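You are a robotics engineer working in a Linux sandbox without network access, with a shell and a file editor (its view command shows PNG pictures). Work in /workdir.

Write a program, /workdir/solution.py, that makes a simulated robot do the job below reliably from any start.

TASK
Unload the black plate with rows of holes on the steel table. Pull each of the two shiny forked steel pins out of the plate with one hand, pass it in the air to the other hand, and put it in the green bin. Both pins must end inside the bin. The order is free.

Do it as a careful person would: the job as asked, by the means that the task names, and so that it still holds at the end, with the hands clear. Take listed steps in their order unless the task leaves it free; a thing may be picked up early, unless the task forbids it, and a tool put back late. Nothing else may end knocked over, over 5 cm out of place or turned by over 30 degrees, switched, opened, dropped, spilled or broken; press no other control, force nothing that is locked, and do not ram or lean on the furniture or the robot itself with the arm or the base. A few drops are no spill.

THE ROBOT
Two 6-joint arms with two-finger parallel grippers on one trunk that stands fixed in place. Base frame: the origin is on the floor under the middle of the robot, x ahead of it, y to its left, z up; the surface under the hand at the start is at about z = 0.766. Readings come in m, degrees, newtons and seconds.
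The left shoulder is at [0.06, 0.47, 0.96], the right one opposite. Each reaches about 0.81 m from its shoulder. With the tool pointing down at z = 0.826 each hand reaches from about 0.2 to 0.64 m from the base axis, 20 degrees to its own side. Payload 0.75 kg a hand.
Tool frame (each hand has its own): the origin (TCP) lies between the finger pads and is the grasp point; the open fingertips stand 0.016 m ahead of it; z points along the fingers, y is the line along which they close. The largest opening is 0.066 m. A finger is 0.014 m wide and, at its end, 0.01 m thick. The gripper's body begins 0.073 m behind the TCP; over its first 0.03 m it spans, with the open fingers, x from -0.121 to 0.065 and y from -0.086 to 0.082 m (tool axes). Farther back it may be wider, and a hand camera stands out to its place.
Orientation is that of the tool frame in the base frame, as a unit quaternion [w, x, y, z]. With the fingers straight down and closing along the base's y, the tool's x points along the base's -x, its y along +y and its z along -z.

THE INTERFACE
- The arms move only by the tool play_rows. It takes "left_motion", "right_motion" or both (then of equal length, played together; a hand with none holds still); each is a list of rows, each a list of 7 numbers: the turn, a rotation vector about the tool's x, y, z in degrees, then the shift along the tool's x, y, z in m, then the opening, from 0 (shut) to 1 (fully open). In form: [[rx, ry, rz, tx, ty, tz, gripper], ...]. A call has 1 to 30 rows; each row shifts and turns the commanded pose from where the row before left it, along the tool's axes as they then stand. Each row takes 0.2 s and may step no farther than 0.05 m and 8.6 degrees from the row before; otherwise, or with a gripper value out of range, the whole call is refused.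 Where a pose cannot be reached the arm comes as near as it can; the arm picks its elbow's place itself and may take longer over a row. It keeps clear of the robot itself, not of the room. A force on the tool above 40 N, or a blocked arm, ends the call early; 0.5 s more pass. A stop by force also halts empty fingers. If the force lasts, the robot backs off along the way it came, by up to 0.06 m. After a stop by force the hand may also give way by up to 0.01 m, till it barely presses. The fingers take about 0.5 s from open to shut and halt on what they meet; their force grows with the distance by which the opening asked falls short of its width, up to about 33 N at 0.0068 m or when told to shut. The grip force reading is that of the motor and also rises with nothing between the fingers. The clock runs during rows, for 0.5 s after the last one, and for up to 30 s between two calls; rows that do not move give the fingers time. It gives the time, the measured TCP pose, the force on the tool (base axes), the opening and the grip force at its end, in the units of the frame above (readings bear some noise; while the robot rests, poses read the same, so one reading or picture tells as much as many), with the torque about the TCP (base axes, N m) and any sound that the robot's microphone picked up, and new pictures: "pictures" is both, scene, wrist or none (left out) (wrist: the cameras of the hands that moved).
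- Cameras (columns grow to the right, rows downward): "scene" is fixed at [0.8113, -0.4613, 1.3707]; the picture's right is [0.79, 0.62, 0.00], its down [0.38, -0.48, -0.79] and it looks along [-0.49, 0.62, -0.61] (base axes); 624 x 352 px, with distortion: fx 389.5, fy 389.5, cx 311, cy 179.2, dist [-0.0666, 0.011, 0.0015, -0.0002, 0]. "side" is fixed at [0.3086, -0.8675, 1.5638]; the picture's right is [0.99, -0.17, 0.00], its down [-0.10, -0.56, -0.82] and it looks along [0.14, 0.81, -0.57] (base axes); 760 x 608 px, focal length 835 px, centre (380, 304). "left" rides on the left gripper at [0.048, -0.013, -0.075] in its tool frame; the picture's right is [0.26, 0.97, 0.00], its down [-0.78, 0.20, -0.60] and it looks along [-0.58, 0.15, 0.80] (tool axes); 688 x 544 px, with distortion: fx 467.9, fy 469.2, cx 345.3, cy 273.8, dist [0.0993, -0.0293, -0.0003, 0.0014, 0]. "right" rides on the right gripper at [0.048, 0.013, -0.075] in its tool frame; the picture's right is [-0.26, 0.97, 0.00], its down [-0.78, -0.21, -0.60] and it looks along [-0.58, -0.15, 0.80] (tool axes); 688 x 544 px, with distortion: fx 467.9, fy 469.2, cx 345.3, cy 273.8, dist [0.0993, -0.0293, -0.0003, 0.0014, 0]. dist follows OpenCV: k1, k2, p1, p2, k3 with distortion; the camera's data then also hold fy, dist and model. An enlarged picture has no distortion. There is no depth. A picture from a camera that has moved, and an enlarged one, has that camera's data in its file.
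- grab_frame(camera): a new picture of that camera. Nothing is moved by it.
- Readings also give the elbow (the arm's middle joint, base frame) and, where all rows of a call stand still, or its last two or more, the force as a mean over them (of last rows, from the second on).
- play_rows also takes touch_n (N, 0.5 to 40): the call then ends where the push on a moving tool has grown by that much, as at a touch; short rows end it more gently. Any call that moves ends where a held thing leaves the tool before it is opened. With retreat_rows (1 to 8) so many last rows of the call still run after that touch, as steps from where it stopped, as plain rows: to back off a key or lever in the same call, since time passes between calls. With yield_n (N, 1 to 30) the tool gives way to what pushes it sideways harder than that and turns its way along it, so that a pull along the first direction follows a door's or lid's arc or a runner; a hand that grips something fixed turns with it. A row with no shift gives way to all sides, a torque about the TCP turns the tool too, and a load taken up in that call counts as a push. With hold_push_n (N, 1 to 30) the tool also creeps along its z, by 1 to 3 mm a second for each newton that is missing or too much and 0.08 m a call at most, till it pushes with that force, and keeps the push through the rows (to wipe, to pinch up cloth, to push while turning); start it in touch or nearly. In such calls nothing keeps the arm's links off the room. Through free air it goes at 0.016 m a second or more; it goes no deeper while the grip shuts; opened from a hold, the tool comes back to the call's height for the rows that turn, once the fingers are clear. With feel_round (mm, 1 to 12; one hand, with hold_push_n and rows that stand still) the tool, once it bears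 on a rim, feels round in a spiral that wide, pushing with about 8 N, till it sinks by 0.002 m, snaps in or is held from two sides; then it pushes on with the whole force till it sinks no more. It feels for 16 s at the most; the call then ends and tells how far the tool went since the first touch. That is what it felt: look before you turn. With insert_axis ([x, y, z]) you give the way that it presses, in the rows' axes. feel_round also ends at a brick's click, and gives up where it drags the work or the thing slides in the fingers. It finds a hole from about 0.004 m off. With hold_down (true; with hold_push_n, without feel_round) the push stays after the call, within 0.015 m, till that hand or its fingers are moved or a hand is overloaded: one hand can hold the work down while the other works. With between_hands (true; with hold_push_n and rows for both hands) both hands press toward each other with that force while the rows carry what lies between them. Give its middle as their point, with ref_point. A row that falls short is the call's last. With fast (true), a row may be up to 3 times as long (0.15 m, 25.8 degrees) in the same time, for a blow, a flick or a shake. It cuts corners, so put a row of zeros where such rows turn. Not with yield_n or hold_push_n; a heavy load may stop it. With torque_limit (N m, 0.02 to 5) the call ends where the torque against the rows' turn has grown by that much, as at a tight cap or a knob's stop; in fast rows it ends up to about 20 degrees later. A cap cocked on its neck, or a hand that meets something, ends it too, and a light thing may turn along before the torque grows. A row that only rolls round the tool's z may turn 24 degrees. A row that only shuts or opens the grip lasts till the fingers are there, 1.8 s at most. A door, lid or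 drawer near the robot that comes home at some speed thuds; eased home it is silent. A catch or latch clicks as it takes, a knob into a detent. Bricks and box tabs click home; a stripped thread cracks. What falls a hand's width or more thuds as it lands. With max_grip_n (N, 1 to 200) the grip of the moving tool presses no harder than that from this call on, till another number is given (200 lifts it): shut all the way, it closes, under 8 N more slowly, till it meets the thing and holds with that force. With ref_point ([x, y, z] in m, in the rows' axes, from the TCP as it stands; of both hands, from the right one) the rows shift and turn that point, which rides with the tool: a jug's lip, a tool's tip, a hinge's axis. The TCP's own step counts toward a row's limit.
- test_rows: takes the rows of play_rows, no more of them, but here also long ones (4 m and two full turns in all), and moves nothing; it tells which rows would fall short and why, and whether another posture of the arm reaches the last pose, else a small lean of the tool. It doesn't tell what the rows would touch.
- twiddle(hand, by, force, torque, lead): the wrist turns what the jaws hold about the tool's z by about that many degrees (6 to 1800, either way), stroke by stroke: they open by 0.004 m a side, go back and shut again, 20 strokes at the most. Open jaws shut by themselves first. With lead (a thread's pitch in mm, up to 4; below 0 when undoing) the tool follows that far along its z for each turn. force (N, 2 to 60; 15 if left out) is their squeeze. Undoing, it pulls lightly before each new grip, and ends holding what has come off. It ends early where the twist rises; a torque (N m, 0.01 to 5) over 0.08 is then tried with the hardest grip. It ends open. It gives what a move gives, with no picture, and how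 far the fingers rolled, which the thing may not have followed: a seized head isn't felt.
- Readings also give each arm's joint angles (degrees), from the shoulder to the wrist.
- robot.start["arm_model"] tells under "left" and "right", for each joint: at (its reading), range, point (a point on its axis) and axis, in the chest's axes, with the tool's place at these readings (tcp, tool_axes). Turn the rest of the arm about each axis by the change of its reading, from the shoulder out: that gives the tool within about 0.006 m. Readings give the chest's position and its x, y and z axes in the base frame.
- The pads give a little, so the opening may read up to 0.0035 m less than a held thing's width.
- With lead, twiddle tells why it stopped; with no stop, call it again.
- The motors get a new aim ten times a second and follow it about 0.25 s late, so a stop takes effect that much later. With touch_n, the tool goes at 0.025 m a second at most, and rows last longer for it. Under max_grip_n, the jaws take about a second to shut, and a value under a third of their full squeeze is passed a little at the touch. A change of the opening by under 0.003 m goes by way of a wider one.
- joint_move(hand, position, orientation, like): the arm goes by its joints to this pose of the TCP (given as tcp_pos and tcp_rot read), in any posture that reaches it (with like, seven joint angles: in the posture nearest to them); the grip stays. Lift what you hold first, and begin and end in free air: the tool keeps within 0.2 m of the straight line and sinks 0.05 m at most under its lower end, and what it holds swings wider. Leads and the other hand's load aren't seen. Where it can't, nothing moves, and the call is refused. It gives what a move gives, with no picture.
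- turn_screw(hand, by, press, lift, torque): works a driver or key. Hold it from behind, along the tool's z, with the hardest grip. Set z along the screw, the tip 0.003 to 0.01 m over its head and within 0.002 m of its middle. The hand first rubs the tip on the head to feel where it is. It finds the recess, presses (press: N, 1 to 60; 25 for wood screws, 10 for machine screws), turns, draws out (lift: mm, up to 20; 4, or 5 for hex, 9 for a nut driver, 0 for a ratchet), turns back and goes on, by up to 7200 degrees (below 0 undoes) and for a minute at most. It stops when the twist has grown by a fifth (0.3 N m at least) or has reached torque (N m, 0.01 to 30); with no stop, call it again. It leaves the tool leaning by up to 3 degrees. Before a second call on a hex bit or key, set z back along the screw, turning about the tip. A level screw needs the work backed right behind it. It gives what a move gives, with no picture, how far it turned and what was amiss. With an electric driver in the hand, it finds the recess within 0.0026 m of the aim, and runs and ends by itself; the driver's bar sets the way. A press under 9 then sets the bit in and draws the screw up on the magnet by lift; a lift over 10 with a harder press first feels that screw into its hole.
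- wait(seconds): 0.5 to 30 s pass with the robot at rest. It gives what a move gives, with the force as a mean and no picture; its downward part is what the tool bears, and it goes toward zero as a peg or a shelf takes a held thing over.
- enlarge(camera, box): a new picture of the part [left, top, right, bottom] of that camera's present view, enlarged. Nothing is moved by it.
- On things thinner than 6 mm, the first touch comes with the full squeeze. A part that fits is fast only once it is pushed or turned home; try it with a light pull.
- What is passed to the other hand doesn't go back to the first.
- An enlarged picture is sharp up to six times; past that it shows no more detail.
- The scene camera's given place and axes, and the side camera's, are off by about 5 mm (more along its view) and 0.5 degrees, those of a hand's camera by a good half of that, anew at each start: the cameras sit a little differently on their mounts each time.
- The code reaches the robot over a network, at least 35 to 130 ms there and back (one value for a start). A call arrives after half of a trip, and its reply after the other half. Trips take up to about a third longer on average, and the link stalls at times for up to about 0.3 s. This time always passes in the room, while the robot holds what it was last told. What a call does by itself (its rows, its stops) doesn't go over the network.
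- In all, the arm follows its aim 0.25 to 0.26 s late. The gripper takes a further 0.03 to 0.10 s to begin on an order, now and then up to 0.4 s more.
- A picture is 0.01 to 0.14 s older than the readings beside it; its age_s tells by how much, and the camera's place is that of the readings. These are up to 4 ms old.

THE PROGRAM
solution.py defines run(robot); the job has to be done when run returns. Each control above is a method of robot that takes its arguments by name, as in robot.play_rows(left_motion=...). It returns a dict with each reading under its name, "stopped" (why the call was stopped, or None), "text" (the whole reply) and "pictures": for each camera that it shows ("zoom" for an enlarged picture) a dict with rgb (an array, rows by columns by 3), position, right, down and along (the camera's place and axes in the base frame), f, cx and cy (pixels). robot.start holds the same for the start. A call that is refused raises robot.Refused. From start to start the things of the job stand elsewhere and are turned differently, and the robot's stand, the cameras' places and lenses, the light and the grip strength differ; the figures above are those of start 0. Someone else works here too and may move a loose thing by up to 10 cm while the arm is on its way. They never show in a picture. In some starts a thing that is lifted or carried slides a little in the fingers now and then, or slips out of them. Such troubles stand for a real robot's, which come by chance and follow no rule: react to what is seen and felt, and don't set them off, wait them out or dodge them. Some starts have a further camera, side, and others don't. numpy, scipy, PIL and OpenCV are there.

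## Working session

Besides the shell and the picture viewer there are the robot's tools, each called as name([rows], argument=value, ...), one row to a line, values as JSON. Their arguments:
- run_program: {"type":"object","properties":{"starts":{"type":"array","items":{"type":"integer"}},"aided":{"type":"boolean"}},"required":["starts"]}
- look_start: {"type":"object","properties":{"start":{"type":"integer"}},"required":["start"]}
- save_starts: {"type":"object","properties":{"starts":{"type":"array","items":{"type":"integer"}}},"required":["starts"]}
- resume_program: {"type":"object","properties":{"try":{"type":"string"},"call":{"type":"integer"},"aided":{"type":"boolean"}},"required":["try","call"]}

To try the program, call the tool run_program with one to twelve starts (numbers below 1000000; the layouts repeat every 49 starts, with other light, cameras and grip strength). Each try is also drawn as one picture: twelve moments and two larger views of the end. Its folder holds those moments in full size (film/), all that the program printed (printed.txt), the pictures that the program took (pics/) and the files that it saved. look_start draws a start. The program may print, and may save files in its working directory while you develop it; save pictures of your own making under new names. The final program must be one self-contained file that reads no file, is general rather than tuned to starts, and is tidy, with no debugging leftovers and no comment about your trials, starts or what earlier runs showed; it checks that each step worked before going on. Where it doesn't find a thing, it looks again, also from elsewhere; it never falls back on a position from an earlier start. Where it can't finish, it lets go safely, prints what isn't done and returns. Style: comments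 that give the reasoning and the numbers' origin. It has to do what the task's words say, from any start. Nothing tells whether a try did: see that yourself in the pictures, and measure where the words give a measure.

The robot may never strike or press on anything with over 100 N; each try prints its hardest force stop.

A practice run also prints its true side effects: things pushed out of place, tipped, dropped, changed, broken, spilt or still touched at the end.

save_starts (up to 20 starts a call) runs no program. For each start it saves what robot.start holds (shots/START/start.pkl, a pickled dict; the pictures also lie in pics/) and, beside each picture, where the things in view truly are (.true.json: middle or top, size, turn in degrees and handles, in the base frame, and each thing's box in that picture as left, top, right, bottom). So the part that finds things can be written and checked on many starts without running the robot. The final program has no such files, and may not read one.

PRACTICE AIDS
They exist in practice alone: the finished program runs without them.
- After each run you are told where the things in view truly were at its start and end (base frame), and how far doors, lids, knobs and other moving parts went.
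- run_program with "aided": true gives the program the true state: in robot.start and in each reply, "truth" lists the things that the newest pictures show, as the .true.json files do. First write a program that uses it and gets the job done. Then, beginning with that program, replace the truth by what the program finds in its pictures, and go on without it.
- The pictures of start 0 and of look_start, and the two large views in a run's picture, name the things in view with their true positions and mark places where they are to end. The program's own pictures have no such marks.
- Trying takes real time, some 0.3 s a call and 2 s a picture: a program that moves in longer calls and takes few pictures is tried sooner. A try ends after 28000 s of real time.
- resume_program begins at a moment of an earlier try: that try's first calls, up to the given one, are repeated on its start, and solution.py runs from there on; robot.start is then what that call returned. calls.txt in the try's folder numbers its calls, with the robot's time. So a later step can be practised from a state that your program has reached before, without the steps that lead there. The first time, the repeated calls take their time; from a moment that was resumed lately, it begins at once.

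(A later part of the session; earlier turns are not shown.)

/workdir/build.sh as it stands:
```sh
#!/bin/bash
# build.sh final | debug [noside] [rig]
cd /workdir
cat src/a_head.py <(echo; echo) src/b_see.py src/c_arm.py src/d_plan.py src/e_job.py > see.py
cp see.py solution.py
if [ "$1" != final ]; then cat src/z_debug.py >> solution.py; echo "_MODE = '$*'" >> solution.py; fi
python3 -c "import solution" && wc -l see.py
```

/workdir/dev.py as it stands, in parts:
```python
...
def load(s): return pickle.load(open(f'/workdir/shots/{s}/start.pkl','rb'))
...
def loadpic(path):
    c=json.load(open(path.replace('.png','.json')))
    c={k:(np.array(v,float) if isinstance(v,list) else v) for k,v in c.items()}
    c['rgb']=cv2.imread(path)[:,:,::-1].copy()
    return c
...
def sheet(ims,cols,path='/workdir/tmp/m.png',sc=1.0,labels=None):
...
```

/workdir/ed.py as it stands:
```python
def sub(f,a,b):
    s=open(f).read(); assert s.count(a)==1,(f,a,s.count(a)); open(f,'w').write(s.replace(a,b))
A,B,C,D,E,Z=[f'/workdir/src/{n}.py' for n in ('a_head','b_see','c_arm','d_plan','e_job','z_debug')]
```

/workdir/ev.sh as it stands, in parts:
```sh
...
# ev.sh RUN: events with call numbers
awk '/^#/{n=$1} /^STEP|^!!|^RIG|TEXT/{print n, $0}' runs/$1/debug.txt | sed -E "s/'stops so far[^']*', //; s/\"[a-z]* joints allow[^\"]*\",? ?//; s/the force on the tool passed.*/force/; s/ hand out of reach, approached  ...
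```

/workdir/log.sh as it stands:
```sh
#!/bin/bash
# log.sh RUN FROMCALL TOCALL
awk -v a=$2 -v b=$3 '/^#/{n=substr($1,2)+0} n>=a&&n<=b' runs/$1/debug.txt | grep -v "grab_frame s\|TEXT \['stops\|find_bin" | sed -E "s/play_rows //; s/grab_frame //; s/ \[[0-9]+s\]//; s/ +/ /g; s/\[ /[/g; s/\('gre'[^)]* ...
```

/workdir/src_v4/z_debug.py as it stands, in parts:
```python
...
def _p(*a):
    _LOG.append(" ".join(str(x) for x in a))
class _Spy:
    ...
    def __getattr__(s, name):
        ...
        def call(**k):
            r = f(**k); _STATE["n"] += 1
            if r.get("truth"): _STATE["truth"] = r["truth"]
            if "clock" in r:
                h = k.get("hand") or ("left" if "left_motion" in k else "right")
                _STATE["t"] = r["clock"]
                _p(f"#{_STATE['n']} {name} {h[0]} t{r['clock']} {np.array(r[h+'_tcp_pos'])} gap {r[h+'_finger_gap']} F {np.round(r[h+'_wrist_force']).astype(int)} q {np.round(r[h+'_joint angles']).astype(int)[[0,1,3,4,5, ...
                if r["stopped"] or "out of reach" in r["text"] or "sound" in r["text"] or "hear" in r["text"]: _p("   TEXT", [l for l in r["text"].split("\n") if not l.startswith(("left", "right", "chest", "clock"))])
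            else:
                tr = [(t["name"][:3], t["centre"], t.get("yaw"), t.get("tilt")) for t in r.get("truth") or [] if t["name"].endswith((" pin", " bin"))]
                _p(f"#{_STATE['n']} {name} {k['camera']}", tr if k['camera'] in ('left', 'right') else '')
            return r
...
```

run_program(starts=[1003,2117,3250,4381,5519,6642,7788,8805,9940,11076])

```text
start 1003: the program ran to its end; ended at 280 s after 94 calls; force stops 0; side effects: none; picture: runs/020_start1003/film.png
truly, at the start (base frame, m): burred steel pin middle [0.555, 0.005, 0.784], turned -80.0 degrees; green parts bin middle [0.378, 0.207, 0.78], turned -76.0 degrees; burred steel pin middle [0.555, -0.18, 0.784], turned -65.0 degrees
truly, at the end (base frame, m): burred steel pin middle [0.341, 0.201, 0.763], turned -51.0 degrees; green parts bin middle [0.378, 0.207, 0.78], turned -76.0 degrees; burred steel pin middle [0.351, 0.18, 0.763], turned -24.0 degrees; cream regulator knob middle [0.229, 0.461, 0.785], turned to 135.0 degrees (shut 0.0, open 270.0); blue bench buffer middle [0.538, 0.5, 0.94], slid to 0.0 (shut 0.0, open 0.018)
truly, parts that move: cream regulator knob turns from 0 (shut) to 270 (open) degrees: 135 at the start, 135 to 135 on the way, 135 at the end; blue bench buffer slides from 0 (shut) to 18 (open) mm: 0 at the start, 0 to 0 on the way, 0 at the end; buffer wheel spindle turns from 0 (shut) to 360 (open) degrees: -0 at the start, -0 to -0 on the way, -0 at the end
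Both pins lie in the bin.

start 2117: the program ran to its end; ended at 317 s after 109 calls; force stops 0; side effects: none; picture: runs/020_start2117/film.png
truly, at the start (base frame, m): burred steel pin middle [0.555, 0.005, 0.784], turned -80.0 degrees; green parts bin middle [0.329, 0.176, 0.78], turned -167.0 degrees; burred steel pin middle [0.555, -0.18, 0.784], turned -65.0 degrees; bolt middle [0.55, 0.135, 0.759], turned -90.0 degrees; cream regulator knob middle [0.229, 0.461, 0.785], turned to 135.0 degrees (shut 0.0, open 270.0); blue bench buffer middle [0.538, 0.5, 0.94], slid to 0.0 (shut 0.0, open 0.018); black air knob middle [0.241, 0.518, 0.783], turned to 0.0 degrees (shut 0.0, open 90.0)
truly, at the end (base frame, m): burred steel pin middle [0.33, 0.15, 0.763], turned -61.0 degrees; green parts bin middle [0.329, 0.176, 0.78], turned -167.0 degrees; burred steel pin middle [0.349, 0.134, 0.763], turned 136.0 degrees; cream regulator knob middle [0.229, 0.461, 0.785], turned to 135.0 degrees (shut 0.0, open 270.0); black air knob middle [0.241, 0.518, 0.783], turned to 0.0 degrees (shut 0.0, open 90.0); bolt middle [0.55, 0.135, 0.759], turned -90.0 degrees; blue bench buffer middle [0.538, 0.5, 0.94], slid to 0.0 (shut 0.0, open 0.018)
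truly, parts that move: cream regulator knob turns from 0 (shut) to 270 (open) degrees: 135 at the start, 135 to 135 on the way, 135 at the end; blue bench buffer slides from 0 (shut) to 18 (open) mm: 0 at the start, 0 to 0 on the way, 0 at the end; black air knob turns from 0 (shut) to 90 (open) degrees: 0 at the start, 0 to 0 on the way, 0 at the end; buffer wheel spindle turns from 0 (shut) to 360 (open) degrees: -0 at the start, -0 to -0 on the way, -0 at the end; tablet wake key slides from 0 (shut) to 2 (open) mm: -0 at the start, -0 to -0 on the way, -0 at the end
Setback: the right hand missed the pin or lost it.
Both pins lie in the bin.

start 3250: the program ran to its end; ended at 281 s after 95 calls; force stops 0; side effects: none; picture: runs/020_start3250/film.png
truly, at the start (base frame, m): burred steel pin middle [0.555, 0.005, 0.784], turned -80.0 degrees; green parts bin middle [0.437, 0.188, 0.78], turned 28.0 degrees; burred steel pin middle [0.555, -0.18, 0.784], turned -65.0 degrees; cream regulator knob middle [0.23, 0.461, 0.785], turned to 135.0 degrees (shut 0.0, open 270.0); blue bench buffer middle [0.538, 0.5, 0.94], slid to 0.0 (shut 0.0, open 0.018)
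truly, at the end (base frame, m): burred steel pin middle [0.412, 0.221, 0.763], turned -14.0 degrees; green parts bin middle [0.44, 0.19, 0.78], turned 27.0 degrees; burred steel pin middle [0.471, 0.236, 0.763], turned 25.0 degrees; cream regulator knob middle [0.23, 0.461, 0.785], turned to 135.0 degrees (shut 0.0, open 270.0); blue bench buffer middle [0.538, 0.5, 0.94], slid to 0.0 (shut 0.0, open 0.018)
truly, parts that move: cream regulator knob turns from 0 (shut) to 270 (open) degrees: 135 at the start, 135 to 135 on the way, 135 at the end; blue bench buffer slides from 0 (shut) to 18 (open) mm: 0 at the start, 0 to 0 on the way, 0 at the end; buffer switch turns from 0 (shut) to 45 (open) degrees: 0 at the start, 0 to 0 on the way, 0 at the end; buffer wheel spindle turns from 0 (shut) to 360 (open) degrees: -0 at the start, -0 to -0 on the way, -0 at the end
Both pins lie in the bin.

start 4381: the program ran to its end; ended at 286 s after 94 calls; force stops 0; side effects: none; picture: runs/020_start4381/film.png
truly, at the start (base frame, m): burred steel pin middle [0.555, 0.055, 0.784], turned -80.0 degrees; green parts bin middle [0.367, 0.27, 0.78], turned 174.0 degrees; burred steel pin middle [0.555, -0.13, 0.784], turned -65.0 degrees; bolt middle [0.55, 0.295, 0.759], turned -90.0 degrees; blue bench buffer middle [0.538, 0.55, 0.94], slid to 0.0 (shut 0.0, open 0.018); buffer switch middle [0.641, 0.54, 0.878], turned to 0.0 degrees (shut 0.0, open 45.0); buffer wheel spindle middle [0.535, 0.631, 1.003], turned to -0.0 degrees (shut 0.0, open 360.0)
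truly, at the end (base frame, m): burred steel pin middle [0.346, 0.293, 0.763], turned 110.0 degrees; green parts bin middle [0.367, 0.27, 0.78], turned 174.0 degrees; burred steel pin middle [0.359, 0.239, 0.763], turned -65.0 degrees; cream regulator knob middle [0.229, 0.511, 0.785], turned to 135.0 degrees (shut 0.0, open 270.0); bolt middle [0.55, 0.295, 0.759], turned -90.0 degrees
truly, parts that move: blue bench buffer slides from 0 (shut) to 18 (open) mm: 0 at the start, 0 to 0 on the way, 0 at the end; buffer switch turns from 0 (shut) to 45 (open) degrees: 0 at the start, 0 to 0 on the way, -0 at the end; buffer wheel spindle turns from 0 (shut) to 360 (open) degrees: -0 at the start, -2.7 to -0 on the way, -2.7 at the end; cream regulator knob turns from 0 (shut) to 270 (open) degrees: 135 at the start, 135 to 135 on the way, 135 at the end
Both pins lie in the bin.

start 5519: the program ran to its end; ended at 280 s after 98 calls; force stops 0; side effects: none; picture: runs/020_start5519/film.png
truly, at the start (base frame, m): burred steel pin middle [0.555, 0.005, 0.784], turned -80.0 degrees; green parts bin middle [0.373, 0.204, 0.78], turned -83.0 degrees; burred steel pin middle [0.555, -0.18, 0.784], turned -65.0 degrees; bolt middle [0.638, 0.18, 0.759], turned -90.0 degrees; cream regulator knob middle [0.23, 0.461, 0.785], turned to 135.0 degrees (shut 0.0, open 270.0); blue bench buffer middle [0.538, 0.5, 0.94], slid to 0.0 (shut 0.0, open 0.018)
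truly, at the end (base frame, m): burred steel pin middle [0.343, 0.198, 0.768], turned 68.0 degrees; green parts bin middle [0.373, 0.204, 0.78], turned -83.0 degrees; burred steel pin middle [0.374, 0.208, 0.763], turned -142.0 degrees; cream regulator knob middle [0.23, 0.461, 0.785], turned to 135.0 degrees (shut 0.0, open 270.0); black air knob middle [0.241, 0.518, 0.783], turned to 0.0 degrees (shut 0.0, open 90.0); blue bench buffer middle [0.538, 0.5, 0.94], slid to 0.0 (shut 0.0, open 0.018)
truly, parts that move: cream regulator knob turns from 0 (shut) to 270 (open) degrees: 135 at the start, 135 to 135 on the way, 135 at the end; blue bench buffer slides from 0 (shut) to 18 (open) mm: 0 at the start, 0 to 0 on the way, 0 at the end; black air knob turns from 0 (shut) to 90 (open) degrees: 0 at the start, 0 to 0 on the way, 0 at the end; buffer wheel spindle turns from 0 (shut) to 360 (open) degrees: -0 at the start, -0 to -0 on the way, -0 at the end; buffer switch turns from 0 (shut) to 45 (open) degrees: 0 at the start, 0 to 0 on the way, 0 at the end; tablet wake key slides from 0 (shut) to 2 (open) mm: -0 at the start, -0 to -0 on the way, -0 at the end; tablet side key slides from 0 (shut) to 2 (open) mm: -0 at the start, -0 to -0 on the way, -0 at the end
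Both pins lie in the bin.

start 6642: the program ran to its end; ended at 378 s after 129 calls; force stops 0; side effects: none; picture: runs/020_start6642/film.png
truly, at the start (base frame, m): burred steel pin middle [0.555, -0.045, 0.784], turned -80.0 degrees; green parts bin middle [0.352, 0.144, 0.78], turned 113.0 degrees; burred steel pin middle [0.555, -0.23, 0.784], turned -65.0 degrees; bolt middle [0.511, 0.13, 0.759], turned -90.0 degrees; cream regulator knob middle [0.23, 0.411, 0.785], turned to 135.0 degrees (shut 0.0, open 270.0); blue bench buffer middle [0.538, 0.45, 0.94], slid to 0.0 (shut 0.0, open 0.018); black air knob middle [0.241, 0.468, 0.783], turned to 0.0 degrees (shut 0.0, open 90.0); buffer wheel spindle middle [0.535, 0.53, 1.003], turned to -0.0 degrees (shut 0.0, open 360.0)
truly, at the end (base frame, m): burred steel pin middle [0.345, 0.119, 0.763], turned 179.0 degrees; green parts bin middle [0.352, 0.144, 0.78], turned 113.0 degrees; burred steel pin middle [0.305, 0.157, 0.763], turned -34.0 degrees; cream regulator knob middle [0.23, 0.411, 0.785], turned to 135.0 degrees (shut 0.0, open 270.0); black air knob middle [0.241, 0.468, 0.783], turned to 0.0 degrees (shut 0.0, open 90.0); bolt middle [0.511, 0.13, 0.759], turned -90.0 degrees; blue bench buffer middle [0.538, 0.45, 0.94], slid to 0.0 (shut 0.0, open 0.018); buffer wheel spindle middle [0.535, 0.53, 1.003], turned to -0.0 degrees (shut 0.0, open 360.0)
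truly, parts that move: cream regulator knob turns from 0 (shut) to 270 (open) degrees: 135 at the start, 135 to 135 on the way, 135 at the end; blue bench buffer slides from 0 (shut) to 18 (open) mm: 0 at the start, 0 to 0 on the way, 0 at the end; black air knob turns from 0 (shut) to 90 (open) degrees: 0 at the start, 0 to 0 on the way, 0 at the end; buffer wheel spindle turns from 0 (shut) to 360 (open) degrees: -0 at the start, -0 to -0 on the way, -0 at the end; buffer switch turns from 0 (shut) to 45 (open) degrees: 0 at the start, 0 to 0 on the way, 0 at the end
Setback: the left arm was stopped.
Setback: the right hand missed the pin or lost it.
Both pins lie in the bin.

start 7788: the program ran to its end; ended at 278 s after 94 calls; force stops 0; side effects: none; picture: runs/020_start7788/film.png
truly, at the start (base frame, m): burred steel pin middle [0.555, 0.055, 0.784], turned -80.0 degrees; green parts bin middle [0.411, 0.209, 0.78], turned 60.0 degrees; burred steel pin middle [0.555, -0.13, 0.784], turned -65.0 degrees; blue bench buffer middle [0.538, 0.55, 0.94], slid to 0.0 (shut 0.0, open 0.018); cream regulator knob middle [0.229, 0.511, 0.785], turned to 135.0 degrees (shut 0.0, open 270.0); bolt middle [0.667, 0.23, 0.759], turned -90.0 degrees
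truly, at the end (base frame, m): burred steel pin middle [0.412, 0.198, 0.763], turned -31.0 degrees; green parts bin middle [0.411, 0.209, 0.78], turned 60.0 degrees; burred steel pin middle [0.387, 0.233, 0.763], turned 143.0 degrees; cream regulator knob middle [0.229, 0.511, 0.785], turned to 135.0 degrees (shut 0.0, open 270.0); black air knob middle [0.241, 0.568, 0.783], turned to 0.0 degrees (shut 0.0, open 90.0); blue bench buffer middle [0.538, 0.55, 0.94], slid to 0.0 (shut 0.0, open 0.018)
truly, parts that move: blue bench buffer slides from 0 (shut) to 18 (open) mm: 0 at the start, 0 to 0 on the way, 0 at the end; cream regulator knob turns from 0 (shut) to 270 (open) degrees: 135 at the start, 135 to 135 on the way, 135 at the end; black air knob turns from 0 (shut) to 90 (open) degrees: 0 at the start, 0 to 0 on the way, 0 at the end; buffer switch turns from 0 (shut) to 45 (open) degrees: 0 at the start, 0 to 0 on the way, 0 at the end; buffer wheel spindle turns from 0 (shut) to 360 (open) degrees: -0 at the start, -0 to -0 on the way, -0 at the end
Both pins lie in the bin.

start 8805: the program ran to its end; ended at 480 s after 115 calls; force stops 0; side effects: none; picture: runs/020_start8805/film.png
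truly, at the start (base frame, m): burred steel pin middle [0.555, -0.045, 0.784], turned -80.0 degrees; green parts bin middle [0.314, 0.115, 0.78], turned -75.0 degrees; burred steel pin middle [0.555, -0.23, 0.784], turned -65.0 degrees; bolt middle [0.55, 0.063, 0.759], turned -90.0 degrees; cream regulator knob middle [0.23, 0.411, 0.785], turned to 135.0 degrees (shut 0.0, open 270.0)
truly, at the end (base frame, m): burred steel pin middle [0.29, 0.105, 0.763], turned -168.0 degrees; green parts bin middle [0.314, 0.115, 0.78], turned -75.0 degrees; burred steel pin middle [0.271, 0.1, 0.763], turned -153.0 degrees; cream regulator knob middle [0.23, 0.411, 0.785], turned to 135.0 degrees (shut 0.0, open 270.0); black air knob middle [0.241, 0.468, 0.783], turned to 0.0 degrees (shut 0.0, open 90.0); blue bench buffer middle [0.538, 0.45, 0.94], slid to 0.0 (shut 0.0, open 0.018); bolt middle [0.55, 0.063, 0.759], turned -90.0 degrees; buffer wheel spindle middle [0.535, 0.53, 1.003], turned to -0.0 degrees (shut 0.0, open 360.0)
truly, parts that move: cream regulator knob turns from 0 (shut) to 270 (open) degrees: 135 at the start, 135 to 135 on the way, 135 at the end; black air knob turns from 0 (shut) to 90 (open) degrees: 0 at the start, 0 to 0 on the way, 0 at the end; blue bench buffer slides from 0 (shut) to 18 (open) mm: 0 at the start, 0 to 0 on the way, 0 at the end; buffer wheel spindle turns from 0 (shut) to 360 (open) degrees: -0 at the start, -0 to -0 on the way, -0 at the end
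Setback: the pin was seen neither in the bin nor within reach.
Not done: 1 of the two pins did not arrive in the bin.

start 9940: the program ran to its end; ended at 277 s after 94 calls; force stops 0; side effects: none; picture: runs/020_start9940/film.png
truly, at the start (base frame, m): burred steel pin middle [0.555, -0.045, 0.784], turned -80.0 degrees; green parts bin middle [0.343, 0.088, 0.78], turned -115.0 degrees; burred steel pin middle [0.555, -0.23, 0.784], turned -65.0 degrees; bolt middle [0.496, 0.13, 0.759], turned -90.0 degrees
truly, at the end (base frame, m): burred steel pin middle [0.33, 0.074, 0.763], turned -1.0 degrees; green parts bin middle [0.343, 0.088, 0.78], turned -115.0 degrees; burred steel pin middle [0.382, 0.077, 0.763], turned -180.0 degrees; cream regulator knob middle [0.23, 0.411, 0.785], turned to 135.0 degrees (shut 0.0, open 270.0); black air knob middle [0.241, 0.468, 0.783], turned to 0.0 degrees (shut 0.0, open 90.0); bolt middle [0.496, 0.13, 0.759], turned -90.0 degrees; blue bench buffer middle [0.538, 0.45, 0.94], slid to 0.0 (shut 0.0, open 0.018); buffer wheel spindle middle [0.535, 0.53, 1.003], turned to -0.0 degrees (shut 0.0, open 360.0)
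truly, parts that move: cream regulator knob turns from 0 (shut) to 270 (open) degrees: 135 at the start, 135 to 135 on the way, 135 at the end; black air knob turns from 0 (shut) to 90 (open) degrees: 0 at the start, 0 to 0 on the way, 0 at the end; blue bench buffer slides from 0 (shut) to 18 (open) mm: 0 at the start, 0 to 0 on the way, 0 at the end; buffer wheel spindle turns from 0 (shut) to 360 (open) degrees: -0 at the start, -0 to -0 on the way, -0 at the end; buffer switch turns from 0 (shut) to 45 (open) degrees: 0 at the start, 0 to 0 on the way, 0 at the end
Both pins lie in the bin.

start 11076: the program ran to its end; ended at 278 s after 94 calls; force stops 0; side effects: none; picture: runs/020_start11076/film.png
truly, at the start (base frame, m): burred steel pin middle [0.555, -0.045, 0.784], turned -80.0 degrees; green parts bin middle [0.385, 0.084, 0.78], turned 90.0 degrees; burred steel pin middle [0.555, -0.23, 0.784], turned -65.0 degrees; blue bench buffer middle [0.538, 0.45, 0.94], slid to 0.0 (shut 0.0, open 0.018); cream regulator knob middle [0.23, 0.411, 0.785], turned to 135.0 degrees (shut 0.0, open 270.0); bolt middle [0.649, 0.13, 0.759], turned -90.0 degrees
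truly, at the end (base frame, m): burred steel pin middle [0.348, 0.062, 0.763], turned -178.0 degrees; green parts bin middle [0.385, 0.084, 0.78], turned 90.0 degrees; burred steel pin middle [0.394, 0.096, 0.763], turned -148.0 degrees; cream regulator knob middle [0.23, 0.411, 0.785], turned to 135.0 degrees (shut 0.0, open 270.0); black air knob middle [0.241, 0.468, 0.783], turned to 0.0 degrees (shut 0.0, open 90.0); blue bench buffer middle [0.538, 0.45, 0.94], slid to 0.0 (shut 0.0, open 0.018); buffer wheel spindle middle [0.535, 0.53, 1.003], turned to -0.0 degrees (shut 0.0, open 360.0)
truly, parts that move: blue bench buffer slides from 0 (shut) to 18 (open) mm: 0 at the start, 0 to 0 on the way, 0 at the end; cream regulator knob turns from 0 (shut) to 270 (open) degrees: 135 at the start, 135 to 135 on the way, 135 at the end; black air knob turns from 0 (shut) to 90 (open) degrees: 0 at the start, 0 to 0 on the way, 0 at the end; buffer wheel spindle turns from 0 (shut) to 360 (open) degrees: -0 at the start, -0 to -0 on the way, -0 at the end
Both pins lie in the bin.
```

View /workdir/runs/020_start4381/film.png

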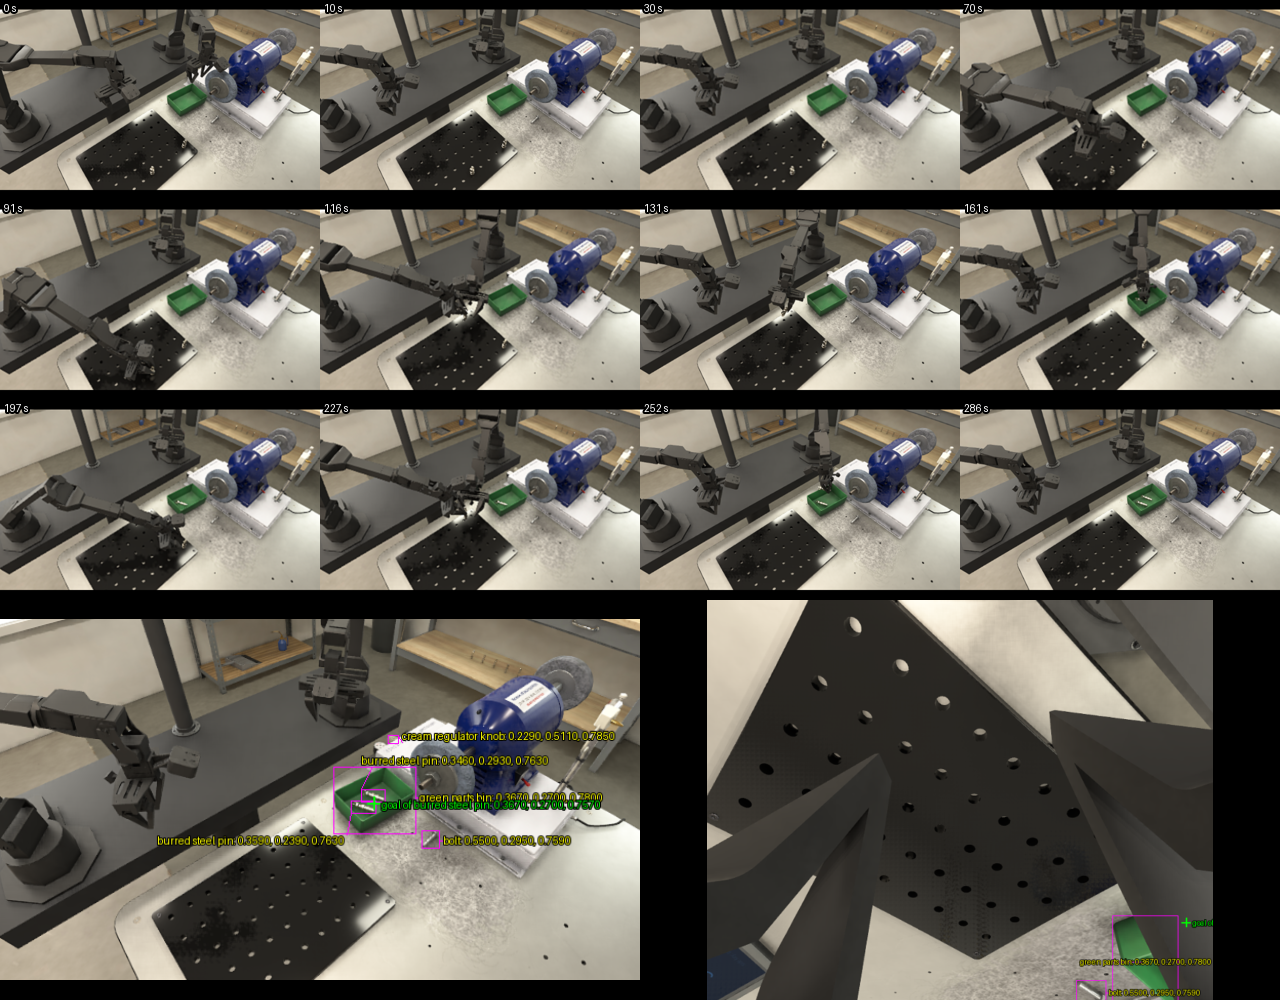

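View /workdir/runs/020_start6642/film.png

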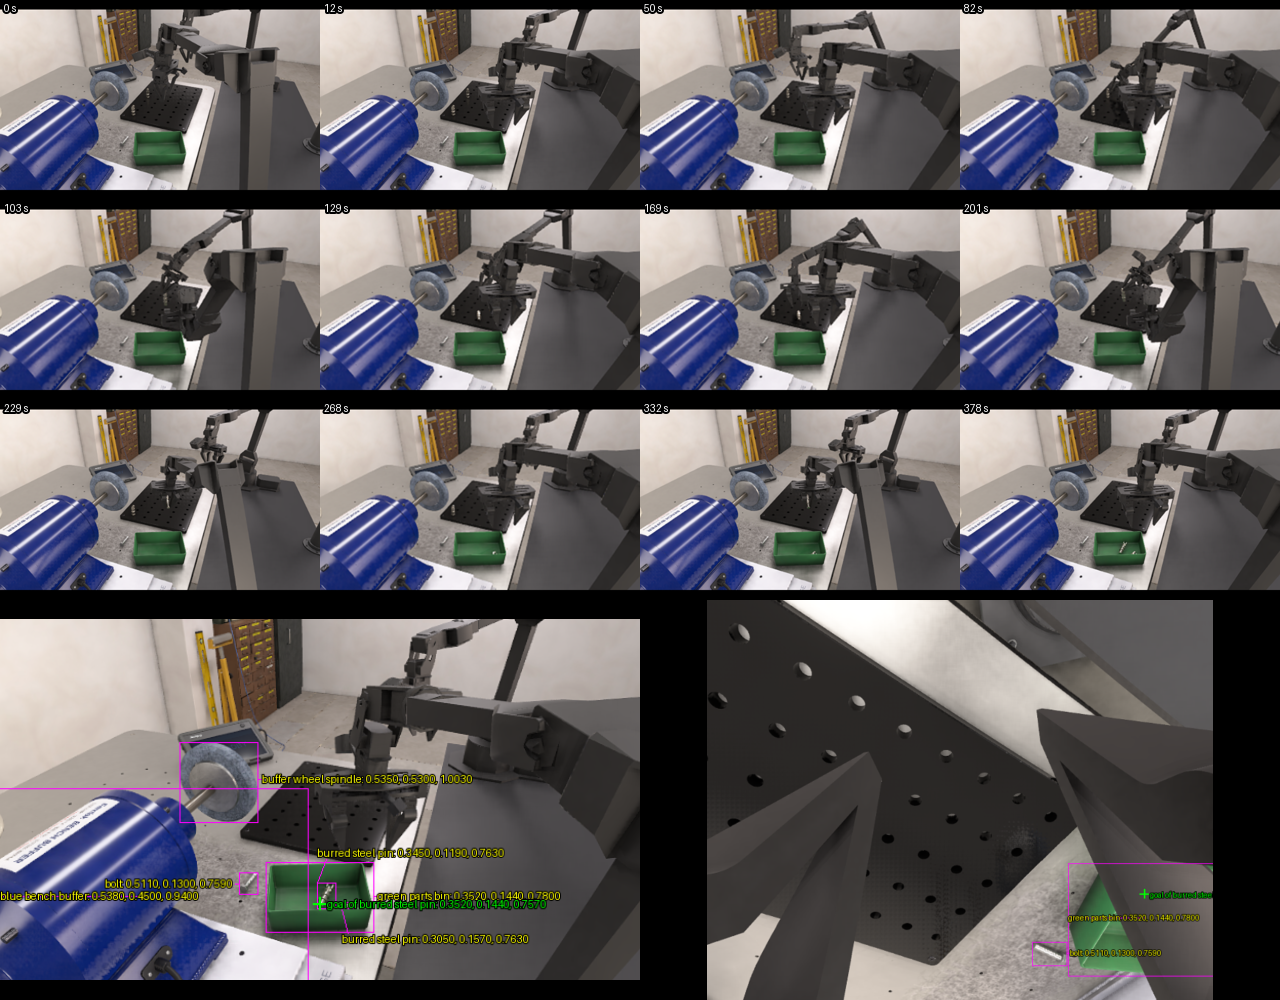

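```bash
cd /workdir; ls runs/020_start4381 runs/020_start4381/film; ls runs/020_start4381/pics | grep png | tr '\n' ' '; echo; grep -h "spindle turns" -r runs/*/*.txt | head -3; grep -v "play_rows$\|grab_frame$" runs/020_start6642/calls.txt runs/020_start2117/calls.txt | cut -c1-250
```

```text
runs/020_start4381:
calls.txt
film
film.png
pics
printed.txt
solution.py

runs/020_start4381/film:
00_0s.png
01_10s.png
02_30s.png
03_70s.png
04_91s.png
05_116s.png
06_131s.png
07_161s.png
08_197s.png
09_227s.png
10_252s.png
11_286s.png
000_left.png 000_right.png 000_scene.png 000_side.png 004_scene.png 005_side.png 006_scene.png 007_side.png 010_left.png 011_scene.png 012_side.png 016_right.png 019_right.png 022_right.png 027_right.png 030_right.png 032_right.png 038_right.png 042_left.png 045_left.png 047_left.png 055_scene.png 056_side.png 059_left.png 060_scene.png 061_side.png 069_left.png 074_right.png 078_right.png 081_right.png 083_right.png 088_right.png 091_left.png 094_left.png 096_left.png 103_scene.png 104_side.png 106_left.png 107_scene.png 108_side.png 115_left.png 
runs/020_start6642/calls.txt:58 178.0 s joint_move
```

```bash
cd /workdir; grep -l "wheel spindle" shots/*/pics/*.true.json | head -1 | xargs python3 -c "
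import json,sys
T=json.load(open(sys.argv[1])); T=T if isinstance(T,list) else T.get('things',T)
print([t for t in T if 'spindle' in t['name']])"; python3 - <<'E'
from ed import *
sub(Z,'''            if r.get("truth"): _STATE["truth"] = r["truth"]
''','''            if r.get("truth"): _STATE["truth"] = r["truth"]
            for t in r.get("truth") or []:
                if "spindle" in t["name"] or "parts bin" in t["name"]:
                    now = str({k: v for k, v in t.items() if k not in ("box", "name", "size", "handles") and "px" not in k and "picture" not in k and "camera" not in k})
                    if now != _STATE.get(t["name"]): _p("CHANGE", _STATE["n"], t["name"][:6], now[:200])
                    _STATE[t["name"]] = now
''')
E
./build.sh debug; python3 - <<'E'
import json
for n in ('left','right'):
    j=json.load(open(f'/workdir/runs/020_start4381/pics/000_{n}.json')); print(n,j['position'])
E
```

```text
[{'name': 'buffer wheel spindle', 'centre': [0.535, 0.58, 1.003], 'handles': [[0.535, 0.812, 1.071]], 'moves': 'turns', 'axis': [0.0, 1.0, 0.0], 'pivot': [0.535, 0.502, 1.003], 'now': -0.0, 'shut_open': [0.0, 360.0], 'box': [256, 396, 384, 549]}]
1200 see.py
left [0.3841, 0.2279, 1.0697]
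right [0.2895, -0.0943, 1.0699]
```

run_program(starts=[4381,6642,8805,3250], aided=true)

```text
start 4381: the program ran to its end; ended at 285 s after 94 calls; force stops 0; side effects: none; picture: runs/021_start4381/film.png
truly, at the start (base frame, m): burred steel pin middle [0.555, 0.055, 0.784], turned -80.0 degrees; green parts bin middle [0.367, 0.27, 0.78], turned 174.0 degrees; burred steel pin middle [0.555, -0.13, 0.784], turned -65.0 degrees; bolt middle [0.55, 0.295, 0.759], turned -90.0 degrees; blue bench buffer middle [0.538, 0.55, 0.94], slid to 0.0 (shut 0.0, open 0.018); buffer switch middle [0.641, 0.54, 0.878], turned to 0.0 degrees (shut 0.0, open 45.0); buffer wheel spindle middle [0.535, 0.631, 1.003], turned to -0.0 degrees (shut 0.0, open 360.0)
truly, at the end (base frame, m): burred steel pin middle [0.362, 0.252, 0.763], turned 67.0 degrees; green parts bin middle [0.367, 0.27, 0.78], turned 173.0 degrees; burred steel pin middle [0.39, 0.212, 0.763], turned -46.0 degrees; cream regulator knob middle [0.229, 0.511, 0.785], turned to 135.0 degrees (shut 0.0, open 270.0); bolt middle [0.55, 0.295, 0.759], turned -90.0 degrees
truly, parts that move: blue bench buffer slides from 0 (shut) to 18 (open) mm: 0 at the start, 0 to 0 on the way, 0 at the end; buffer switch turns from 0 (shut) to 45 (open) degrees: 0 at the start, 0 to 0 on the way, 0 at the end; buffer wheel spindle turns from 0 (shut) to 360 (open) degrees: -0 at the start, -2.6 to -0 on the way, -2.6 at the end; cream regulator knob turns from 0 (shut) to 270 (open) degrees: 135 at the start, 135 to 135 on the way, 135 at the end
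Both pins lie in the bin.
calls 94 t 285.3 trac pickR pass put_ trac trac pickR pass put_ trac

start 6642: the program ran to its end; ended at 283 s after 94 calls; force stops 0; side effects: none; picture: runs/021_start6642/film.png
truly, at the start (base frame, m): burred steel pin middle [0.555, -0.045, 0.784], turned -80.0 degrees; green parts bin middle [0.352, 0.144, 0.78], turned 113.0 degrees; burred steel pin middle [0.555, -0.23, 0.784], turned -65.0 degrees; bolt middle [0.511, 0.13, 0.759], turned -90.0 degrees; cream regulator knob middle [0.23, 0.411, 0.785], turned to 135.0 degrees (shut 0.0, open 270.0); blue bench buffer middle [0.538, 0.45, 0.94], slid to 0.0 (shut 0.0, open 0.018); black air knob middle [0.241, 0.468, 0.783], turned to 0.0 degrees (shut 0.0, open 90.0); buffer wheel spindle middle [0.535, 0.53, 1.003], turned to -0.0 degrees (shut 0.0, open 360.0)
truly, at the end (base frame, m): burred steel pin middle [0.384, 0.133, 0.763], turned -4.0 degrees; green parts bin middle [0.352, 0.144, 0.78], turned 113.0 degrees; burred steel pin middle [0.331, 0.12, 0.763], turned -173.0 degrees; cream regulator knob middle [0.23, 0.411, 0.785], turned to 135.0 degrees (shut 0.0, open 270.0); black air knob middle [0.241, 0.468, 0.783], turned to 0.0 degrees (shut 0.0, open 90.0); bolt middle [0.511, 0.13, 0.759], turned -90.0 degrees; blue bench buffer middle [0.538, 0.45, 0.94], slid to 0.0 (shut 0.0, open 0.018); buffer wheel spindle middle [0.535, 0.53, 1.003], turned to -0.0 degrees (shut 0.0, open 360.0)
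truly, parts that move: cream regulator knob turns from 0 (shut) to 270 (open) degrees: 135 at the start, 135 to 135 on the way, 135 at the end; blue bench buffer slides from 0 (shut) to 18 (open) mm: 0 at the start, 0 to 0 on the way, 0 at the end; black air knob turns from 0 (shut) to 90 (open) degrees: 0 at the start, 0 to 0 on the way, 0 at the end; buffer wheel spindle turns from 0 (shut) to 360 (open) degrees: -0 at the start, -0 to -0 on the way, -0 at the end; buffer switch turns from 0 (shut) to 45 (open) degrees: 0 at the start, 0 to 0 on the way, 0 at the end
Both pins lie in the bin.
calls 94 t 282.9 trac pickR pass put_ trac trac pickR pass put_ trac

start 8805: the program ran to its end; ended at 267 s after 94 calls; force stops 0; side effects: none; picture: runs/021_start8805/film.png
truly, at the start (base frame, m): burred steel pin middle [0.555, -0.045, 0.784], turned -80.0 degrees; green parts bin middle [0.314, 0.115, 0.78], turned -75.0 degrees; burred steel pin middle [0.555, -0.23, 0.784], turned -65.0 degrees; bolt middle [0.55, 0.063, 0.759], turned -90.0 degrees; cream regulator knob middle [0.23, 0.411, 0.785], turned to 135.0 degrees (shut 0.0, open 270.0)
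truly, at the end (base frame, m): burred steel pin middle [0.291, 0.107, 0.763], turned -154.0 degrees; green parts bin middle [0.314, 0.115, 0.78], turned -75.0 degrees; burred steel pin middle [0.311, 0.115, 0.763], turned 48.0 degrees; cream regulator knob middle [0.23, 0.411, 0.785], turned to 135.0 degrees (shut 0.0, open 270.0); black air knob middle [0.241, 0.468, 0.783], turned to 0.0 degrees (shut 0.0, open 90.0); blue bench buffer middle [0.538, 0.45, 0.94], slid to 0.0 (shut 0.0, open 0.018); bolt middle [0.55, 0.063, 0.759], turned -90.0 degrees; buffer wheel spindle middle [0.535, 0.53, 1.003], turned to -0.0 degrees (shut 0.0, open 360.0)
truly, parts that move: cream regulator knob turns from 0 (shut) to 270 (open) degrees: 135 at the start, 135 to 135 on the way, 135 at the end; black air knob turns from 0 (shut) to 90 (open) degrees: 0 at the start, 0 to 0 on the way, 0 at the end; blue bench buffer slides from 0 (shut) to 18 (open) mm: 0 at the start, 0 to 0 on the way, 0 at the end; buffer wheel spindle turns from 0 (shut) to 360 (open) degrees: -0 at the start, -0 to -0 on the way, -0 at the end
Both pins lie in the bin.
calls 94 t 266.6 trac pickR pass put_ trac trac pickR pass put_ trac

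start 3250: the program ran to its end; ended at 349 s after 100 calls; force stops 0; side effects: none; picture: runs/021_start3250/film.png
truly, at the start (base frame, m): burred steel pin middle [0.555, 0.005, 0.784], turned -80.0 degrees; green parts bin middle [0.437, 0.188, 0.78], turned 28.0 degrees; burred steel pin middle [0.555, -0.18, 0.784], turned -65.0 degrees; cream regulator knob middle [0.23, 0.461, 0.785], turned to 135.0 degrees (shut 0.0, open 270.0); blue bench buffer middle [0.538, 0.5, 0.94], slid to 0.0 (shut 0.0, open 0.018)
truly, at the end (base frame, m): burred steel pin middle [0.475, 0.212, 0.763], turned -138.0 degrees; green parts bin middle [0.44, 0.19, 0.78], turned 27.0 degrees; burred steel pin middle [0.44, 0.239, 0.763], turned -180.0 degrees; cream regulator knob middle [0.23, 0.461, 0.785], turned to 135.0 degrees (shut 0.0, open 270.0); blue bench buffer middle [0.538, 0.5, 0.94], slid to 0.0 (shut 0.0, open 0.018)
truly, parts that move: cream regulator knob turns from 0 (shut) to 270 (open) degrees: 135 at the start, 135 to 135 on the way, 135 at the end; blue bench buffer slides from 0 (shut) to 18 (open) mm: 0 at the start, 0 to 0 on the way, 0 at the end; buffer switch turns from 0 (shut) to 45 (open) degrees: 0 at the start, 0 to 0 on the way, 0 at the end; buffer wheel spindle turns from 0 (shut) to 360 (open) degrees: -0 at the start, -0 to -0 on the way, -0 at the end
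Both pins lie in the bin.
calls 100 t 349.1 trac pickR pass put_ trac trac pickR pass put_ trac
```

```bash
cd /workdir; for s in 4381 3250; do echo == $s; grep CHANGE runs/021_start$s/debug.txt | sed -E "s/'moves.*'now'//; s/'shut_open.*//" | cut -c1-140; done; ./log.sh 021_start4381 1 14 150; grep -h "^#1 \|^#2 " runs/021_start4381/debug.txt; cat runs/020_start6642/calls.txt | sed -n 28,62p | awk '{printf "%s:%s:%s ", $1,$2,substr($4,1,1)}'; ls runs/020_start6642/pics | grep png | sed -n 12,40p | tr '\n' ' '
```

```text
== 4381
CHANGE 1 green  {'centre': [0.367, 0.27, 0.78], 'yaw': 174.0, 'tilt': 0, 'foot_top_z': [0.75, 0.81]}
CHANGE 7 buffer {'centre': [0.535, 0.631, 1.003], : -2.6, 
CHANGE 50 green  {'centre': [0.367, 0.27, 0.78], 'yaw': 173.0, 'tilt': 0, 'foot_top_z': [0.75, 0.81]}
== 3250
CHANGE 1 green  {'centre': [0.437, 0.188, 0.78], 'yaw': 28.0, 'tilt': 0, 'foot_top_z': [0.75, 0.81]}
CHANGE 7 buffer {'centre': [0.535, 0.58, 1.003], : -0.0, 
CHANGE 49 green  {'centre': [0.439, 0.19, 0.78], 'yaw': 27.0, 'tilt': 0, 'foot_top_z': [0.75, 0.81]}
CHANGE 89 green  {'centre': [0.44, 0.19, 0.78], 'yaw': 27.0, 'tilt': 0, 'foot_top_z': [0.75, 0.81]}
#1 l [.242 .219 .996] gap .0661 F [9 -11 3] q [54 -7 111 0 77 0] 
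#2 r [.24 -.239 1. ] gap .0659 F [8 11 2] q [52 -11 114 0 77 0] 
 find_plate (array([.449, -.138]), -1.5)
CHANGE 7 buffer {'centre': [.535, .631, 1.003], 'moves': 'turns', 'axis': [.0, 1.0, .0], 'pivot': [.535, .552, 1.003], 'now': -2.6, 'shut_open': [.0, 
#7 l [.291 .32 .92 ] gap .0661 F [9 -7 0] q [33 -15 134 0 51 1] 
#8 left [([.555, .055, .784], -80.0, 0), ([.555, -.13, .784], -65.0, 0)]
#11 l [.239 .222 1.002] gap .0661 F [-6 8 -5] q [54 -9 111 0 77 0] 
#12 r [.451 -.181 .957] gap .0659 F [-17 -12 -6] q [36 27 72 0 81 0] 
#13 right [([.555, .055, .784], -80.0, 0), ([.555, -.13, .784], -65.0, 0)]
 scan at [.509 -.14 .784] []
 saw .70 [.55 -.126 .794] [-. -.1 1. ] 
#14 r [.442 -.073 .942] gap .0659 F [-15 -17 -3] q [46 34 62 0 74 0] 
#1 play_rows l t3.4 [0.242 0.219 0.996] gap 0.0661 F [  9 -11   3] q [ 54  -7 111   0  77   0] 
#2 play_rows r t6.3 [ 0.24  -0.239  1.   ] gap 0.0659 F [ 8 11  2] q [ 52 -11 114   0  77   0] 
28:93.5:p 29:93.7:g 30:103.1:p 31:105.0:p 32:105.1:g 33:114.4:p 34:114.5:g 35:117.6:p 36:117.7:g 37:120.4:p 38:121.5:p 39:124.3:p 40:125.3:p 41:128.8:p 42:131.1:p 43:132.1:p 44:132.3:g 45:141.3:p 46:141.5:g 47:147.6:g 48:147.8:g 49:157.1:p 50:161.5:p 51:163.6:p 52:163.7:g 53:168.7:p 54:168.8:g 55:171.6:p 56:171.7:g 57:177.2:p 58:178.0:j 59:179.1:p 60:182.3:p 61:184.7:p 62:190.8:p 016_right.png 019_right.png 022_right.png 027_right.png 030_right.png 032_right.png 038_right.png 042_left.png 045_left.png 047_left.png 057_right.png 060_right.png 061_scene.png 062_side.png 067_right.png 070_right.png 072_right.png 081_right.png 086_left.png 089_left.png 091_left.png 098_scene.png 099_side.png 101_left.png 102_scene.png 103_side.png 110_left.png 115_right.png 119_right.png 
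```

```bash
cd /workdir; cat > solution.py <<'E'
def run(robot):
    s = robot.start
    print(s["stopped"]); print({k: s[k] for k in s if "gap" in k or "grasp" in k or "tcp_pos" in k or "wrist_force" in k})
    print([l for l in s["text"].split("\n") if not l.startswith(("left", "right", "chest", "clock"))])
    for c in ("left", "right"): robot.grab_frame(camera=c)
E
```

```text
(no output)
```

resume_program(try="020_start6642", call=37, aided=true)

```text
start 6642: the program ran to its end; ended at 117 s after 2 calls; force stops 0; side effects: none; picture: runs/022_start6642/film.png
truly, at the start (base frame, m): burred steel pin middle [0.555, -0.045, 0.784], turned -80.0 degrees; green parts bin middle [0.352, 0.144, 0.78], turned 113.0 degrees; burred steel pin middle [0.555, -0.23, 0.784], turned -65.0 degrees; bolt middle [0.511, 0.13, 0.759], turned -90.0 degrees; cream regulator knob middle [0.23, 0.411, 0.785], turned to 135.0 degrees (shut 0.0, open 270.0); blue bench buffer middle [0.538, 0.45, 0.94], slid to 0.0 (shut 0.0, open 0.018); black air knob middle [0.241, 0.468, 0.783], turned to 0.0 degrees (shut 0.0, open 90.0); buffer wheel spindle middle [0.535, 0.53, 1.003], turned to -0.0 degrees (shut 0.0, open 360.0)
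truly, at the end (base frame, m): burred steel pin middle [0.555, -0.045, 0.784], turned -80.0 degrees; green parts bin middle [0.352, 0.144, 0.78], turned 113.0 degrees; burred steel pin middle [0.591, -0.246, 0.775], turned -126.0 degrees; bolt middle [0.511, 0.13, 0.759], turned -90.0 degrees; grey control tablet middle [0.869, -0.386, 0.803], turned -124.0 degrees; tablet wake key middle [0.862, -0.488, 0.844], slid to -0.0 (shut 0.0, open 0.002); tablet side key middle [0.972, -0.291, 0.821], slid to -0.0 (shut 0.0, open 0.002)
truly, parts that move: cream regulator knob turns from 0 (shut) to 270 (open) degrees: 135 at the start, 135 to 135 on the way, 135 at the end; blue bench buffer slides from 0 (shut) to 18 (open) mm: 0 at the start, 0 to 0 on the way, 0 at the end; black air knob turns from 0 (shut) to 90 (open) degrees: 0 at the start, 0 to 0 on the way, 0 at the end; buffer wheel spindle turns from 0 (shut) to 360 (open) degrees: -0 at the start, -0 to -0 on the way, -0 at the end; buffer switch turns from 0 (shut) to 45 (open) degrees: 0 at the start, 0 to 0 on the way, 0 at the end; tablet wake key slides from 0 (shut) to 2 (open) mm: -0 at the start, -0 to -0 on the way, -0 at the end; tablet side key slides from 0 (shut) to 2 (open) mm: -0 at the start, -0 to -0 on the way, -0 at the end
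None
{'left_tcp_pos': [0.404, -0.0309, 0.8869], 'left_wrist_force': [-5.9, 8.0, 6.1], 'left_finger_gap': 0.0003, 'left_grasp_force': 26.2, 'right_tcp_pos': [0.5437, -0.2075, 0.8649], 'right_wrist_force': [-1.8, -0.3, 0.8], 'right_finger_gap': 0.0, 'right_grasp_force': 25.6}
[]
```

```bash
cd /workdir; ./build.sh final >/dev/null; python3 - <<'E'
import cv2,glob
from dev import loadpic, sheet
ims=[];lab=[]
for n in ('038_right','045_left','047_left','057_right'):
    p=loadpic(f'runs/020_start6642/pics/{n}.png')['rgb']; ims.append(cv2.resize(p,(400,316),interpolation=cv2.INTER_AREA)); lab.append(n)
F=sorted(glob.glob('runs/020_start8805/pics/*_left.png')); print([f[-12:-9] for f in F])
for f in F[-12:-8]:
    p=loadpic(f)['rgb']; ims.append(cv2.resize(p,(400,316),interpolation=cv2.INTER_AREA)); lab.append('8805 '+f[-12:-9])
sheet(ims,4,labels=lab)
E
```

```text
['000', '010', '042', '045', '047', '059', '068', '092', '094', '097', '108', '117', '120', '124', '127', '130', '132', '135', '137', '140', '142', '145']
```

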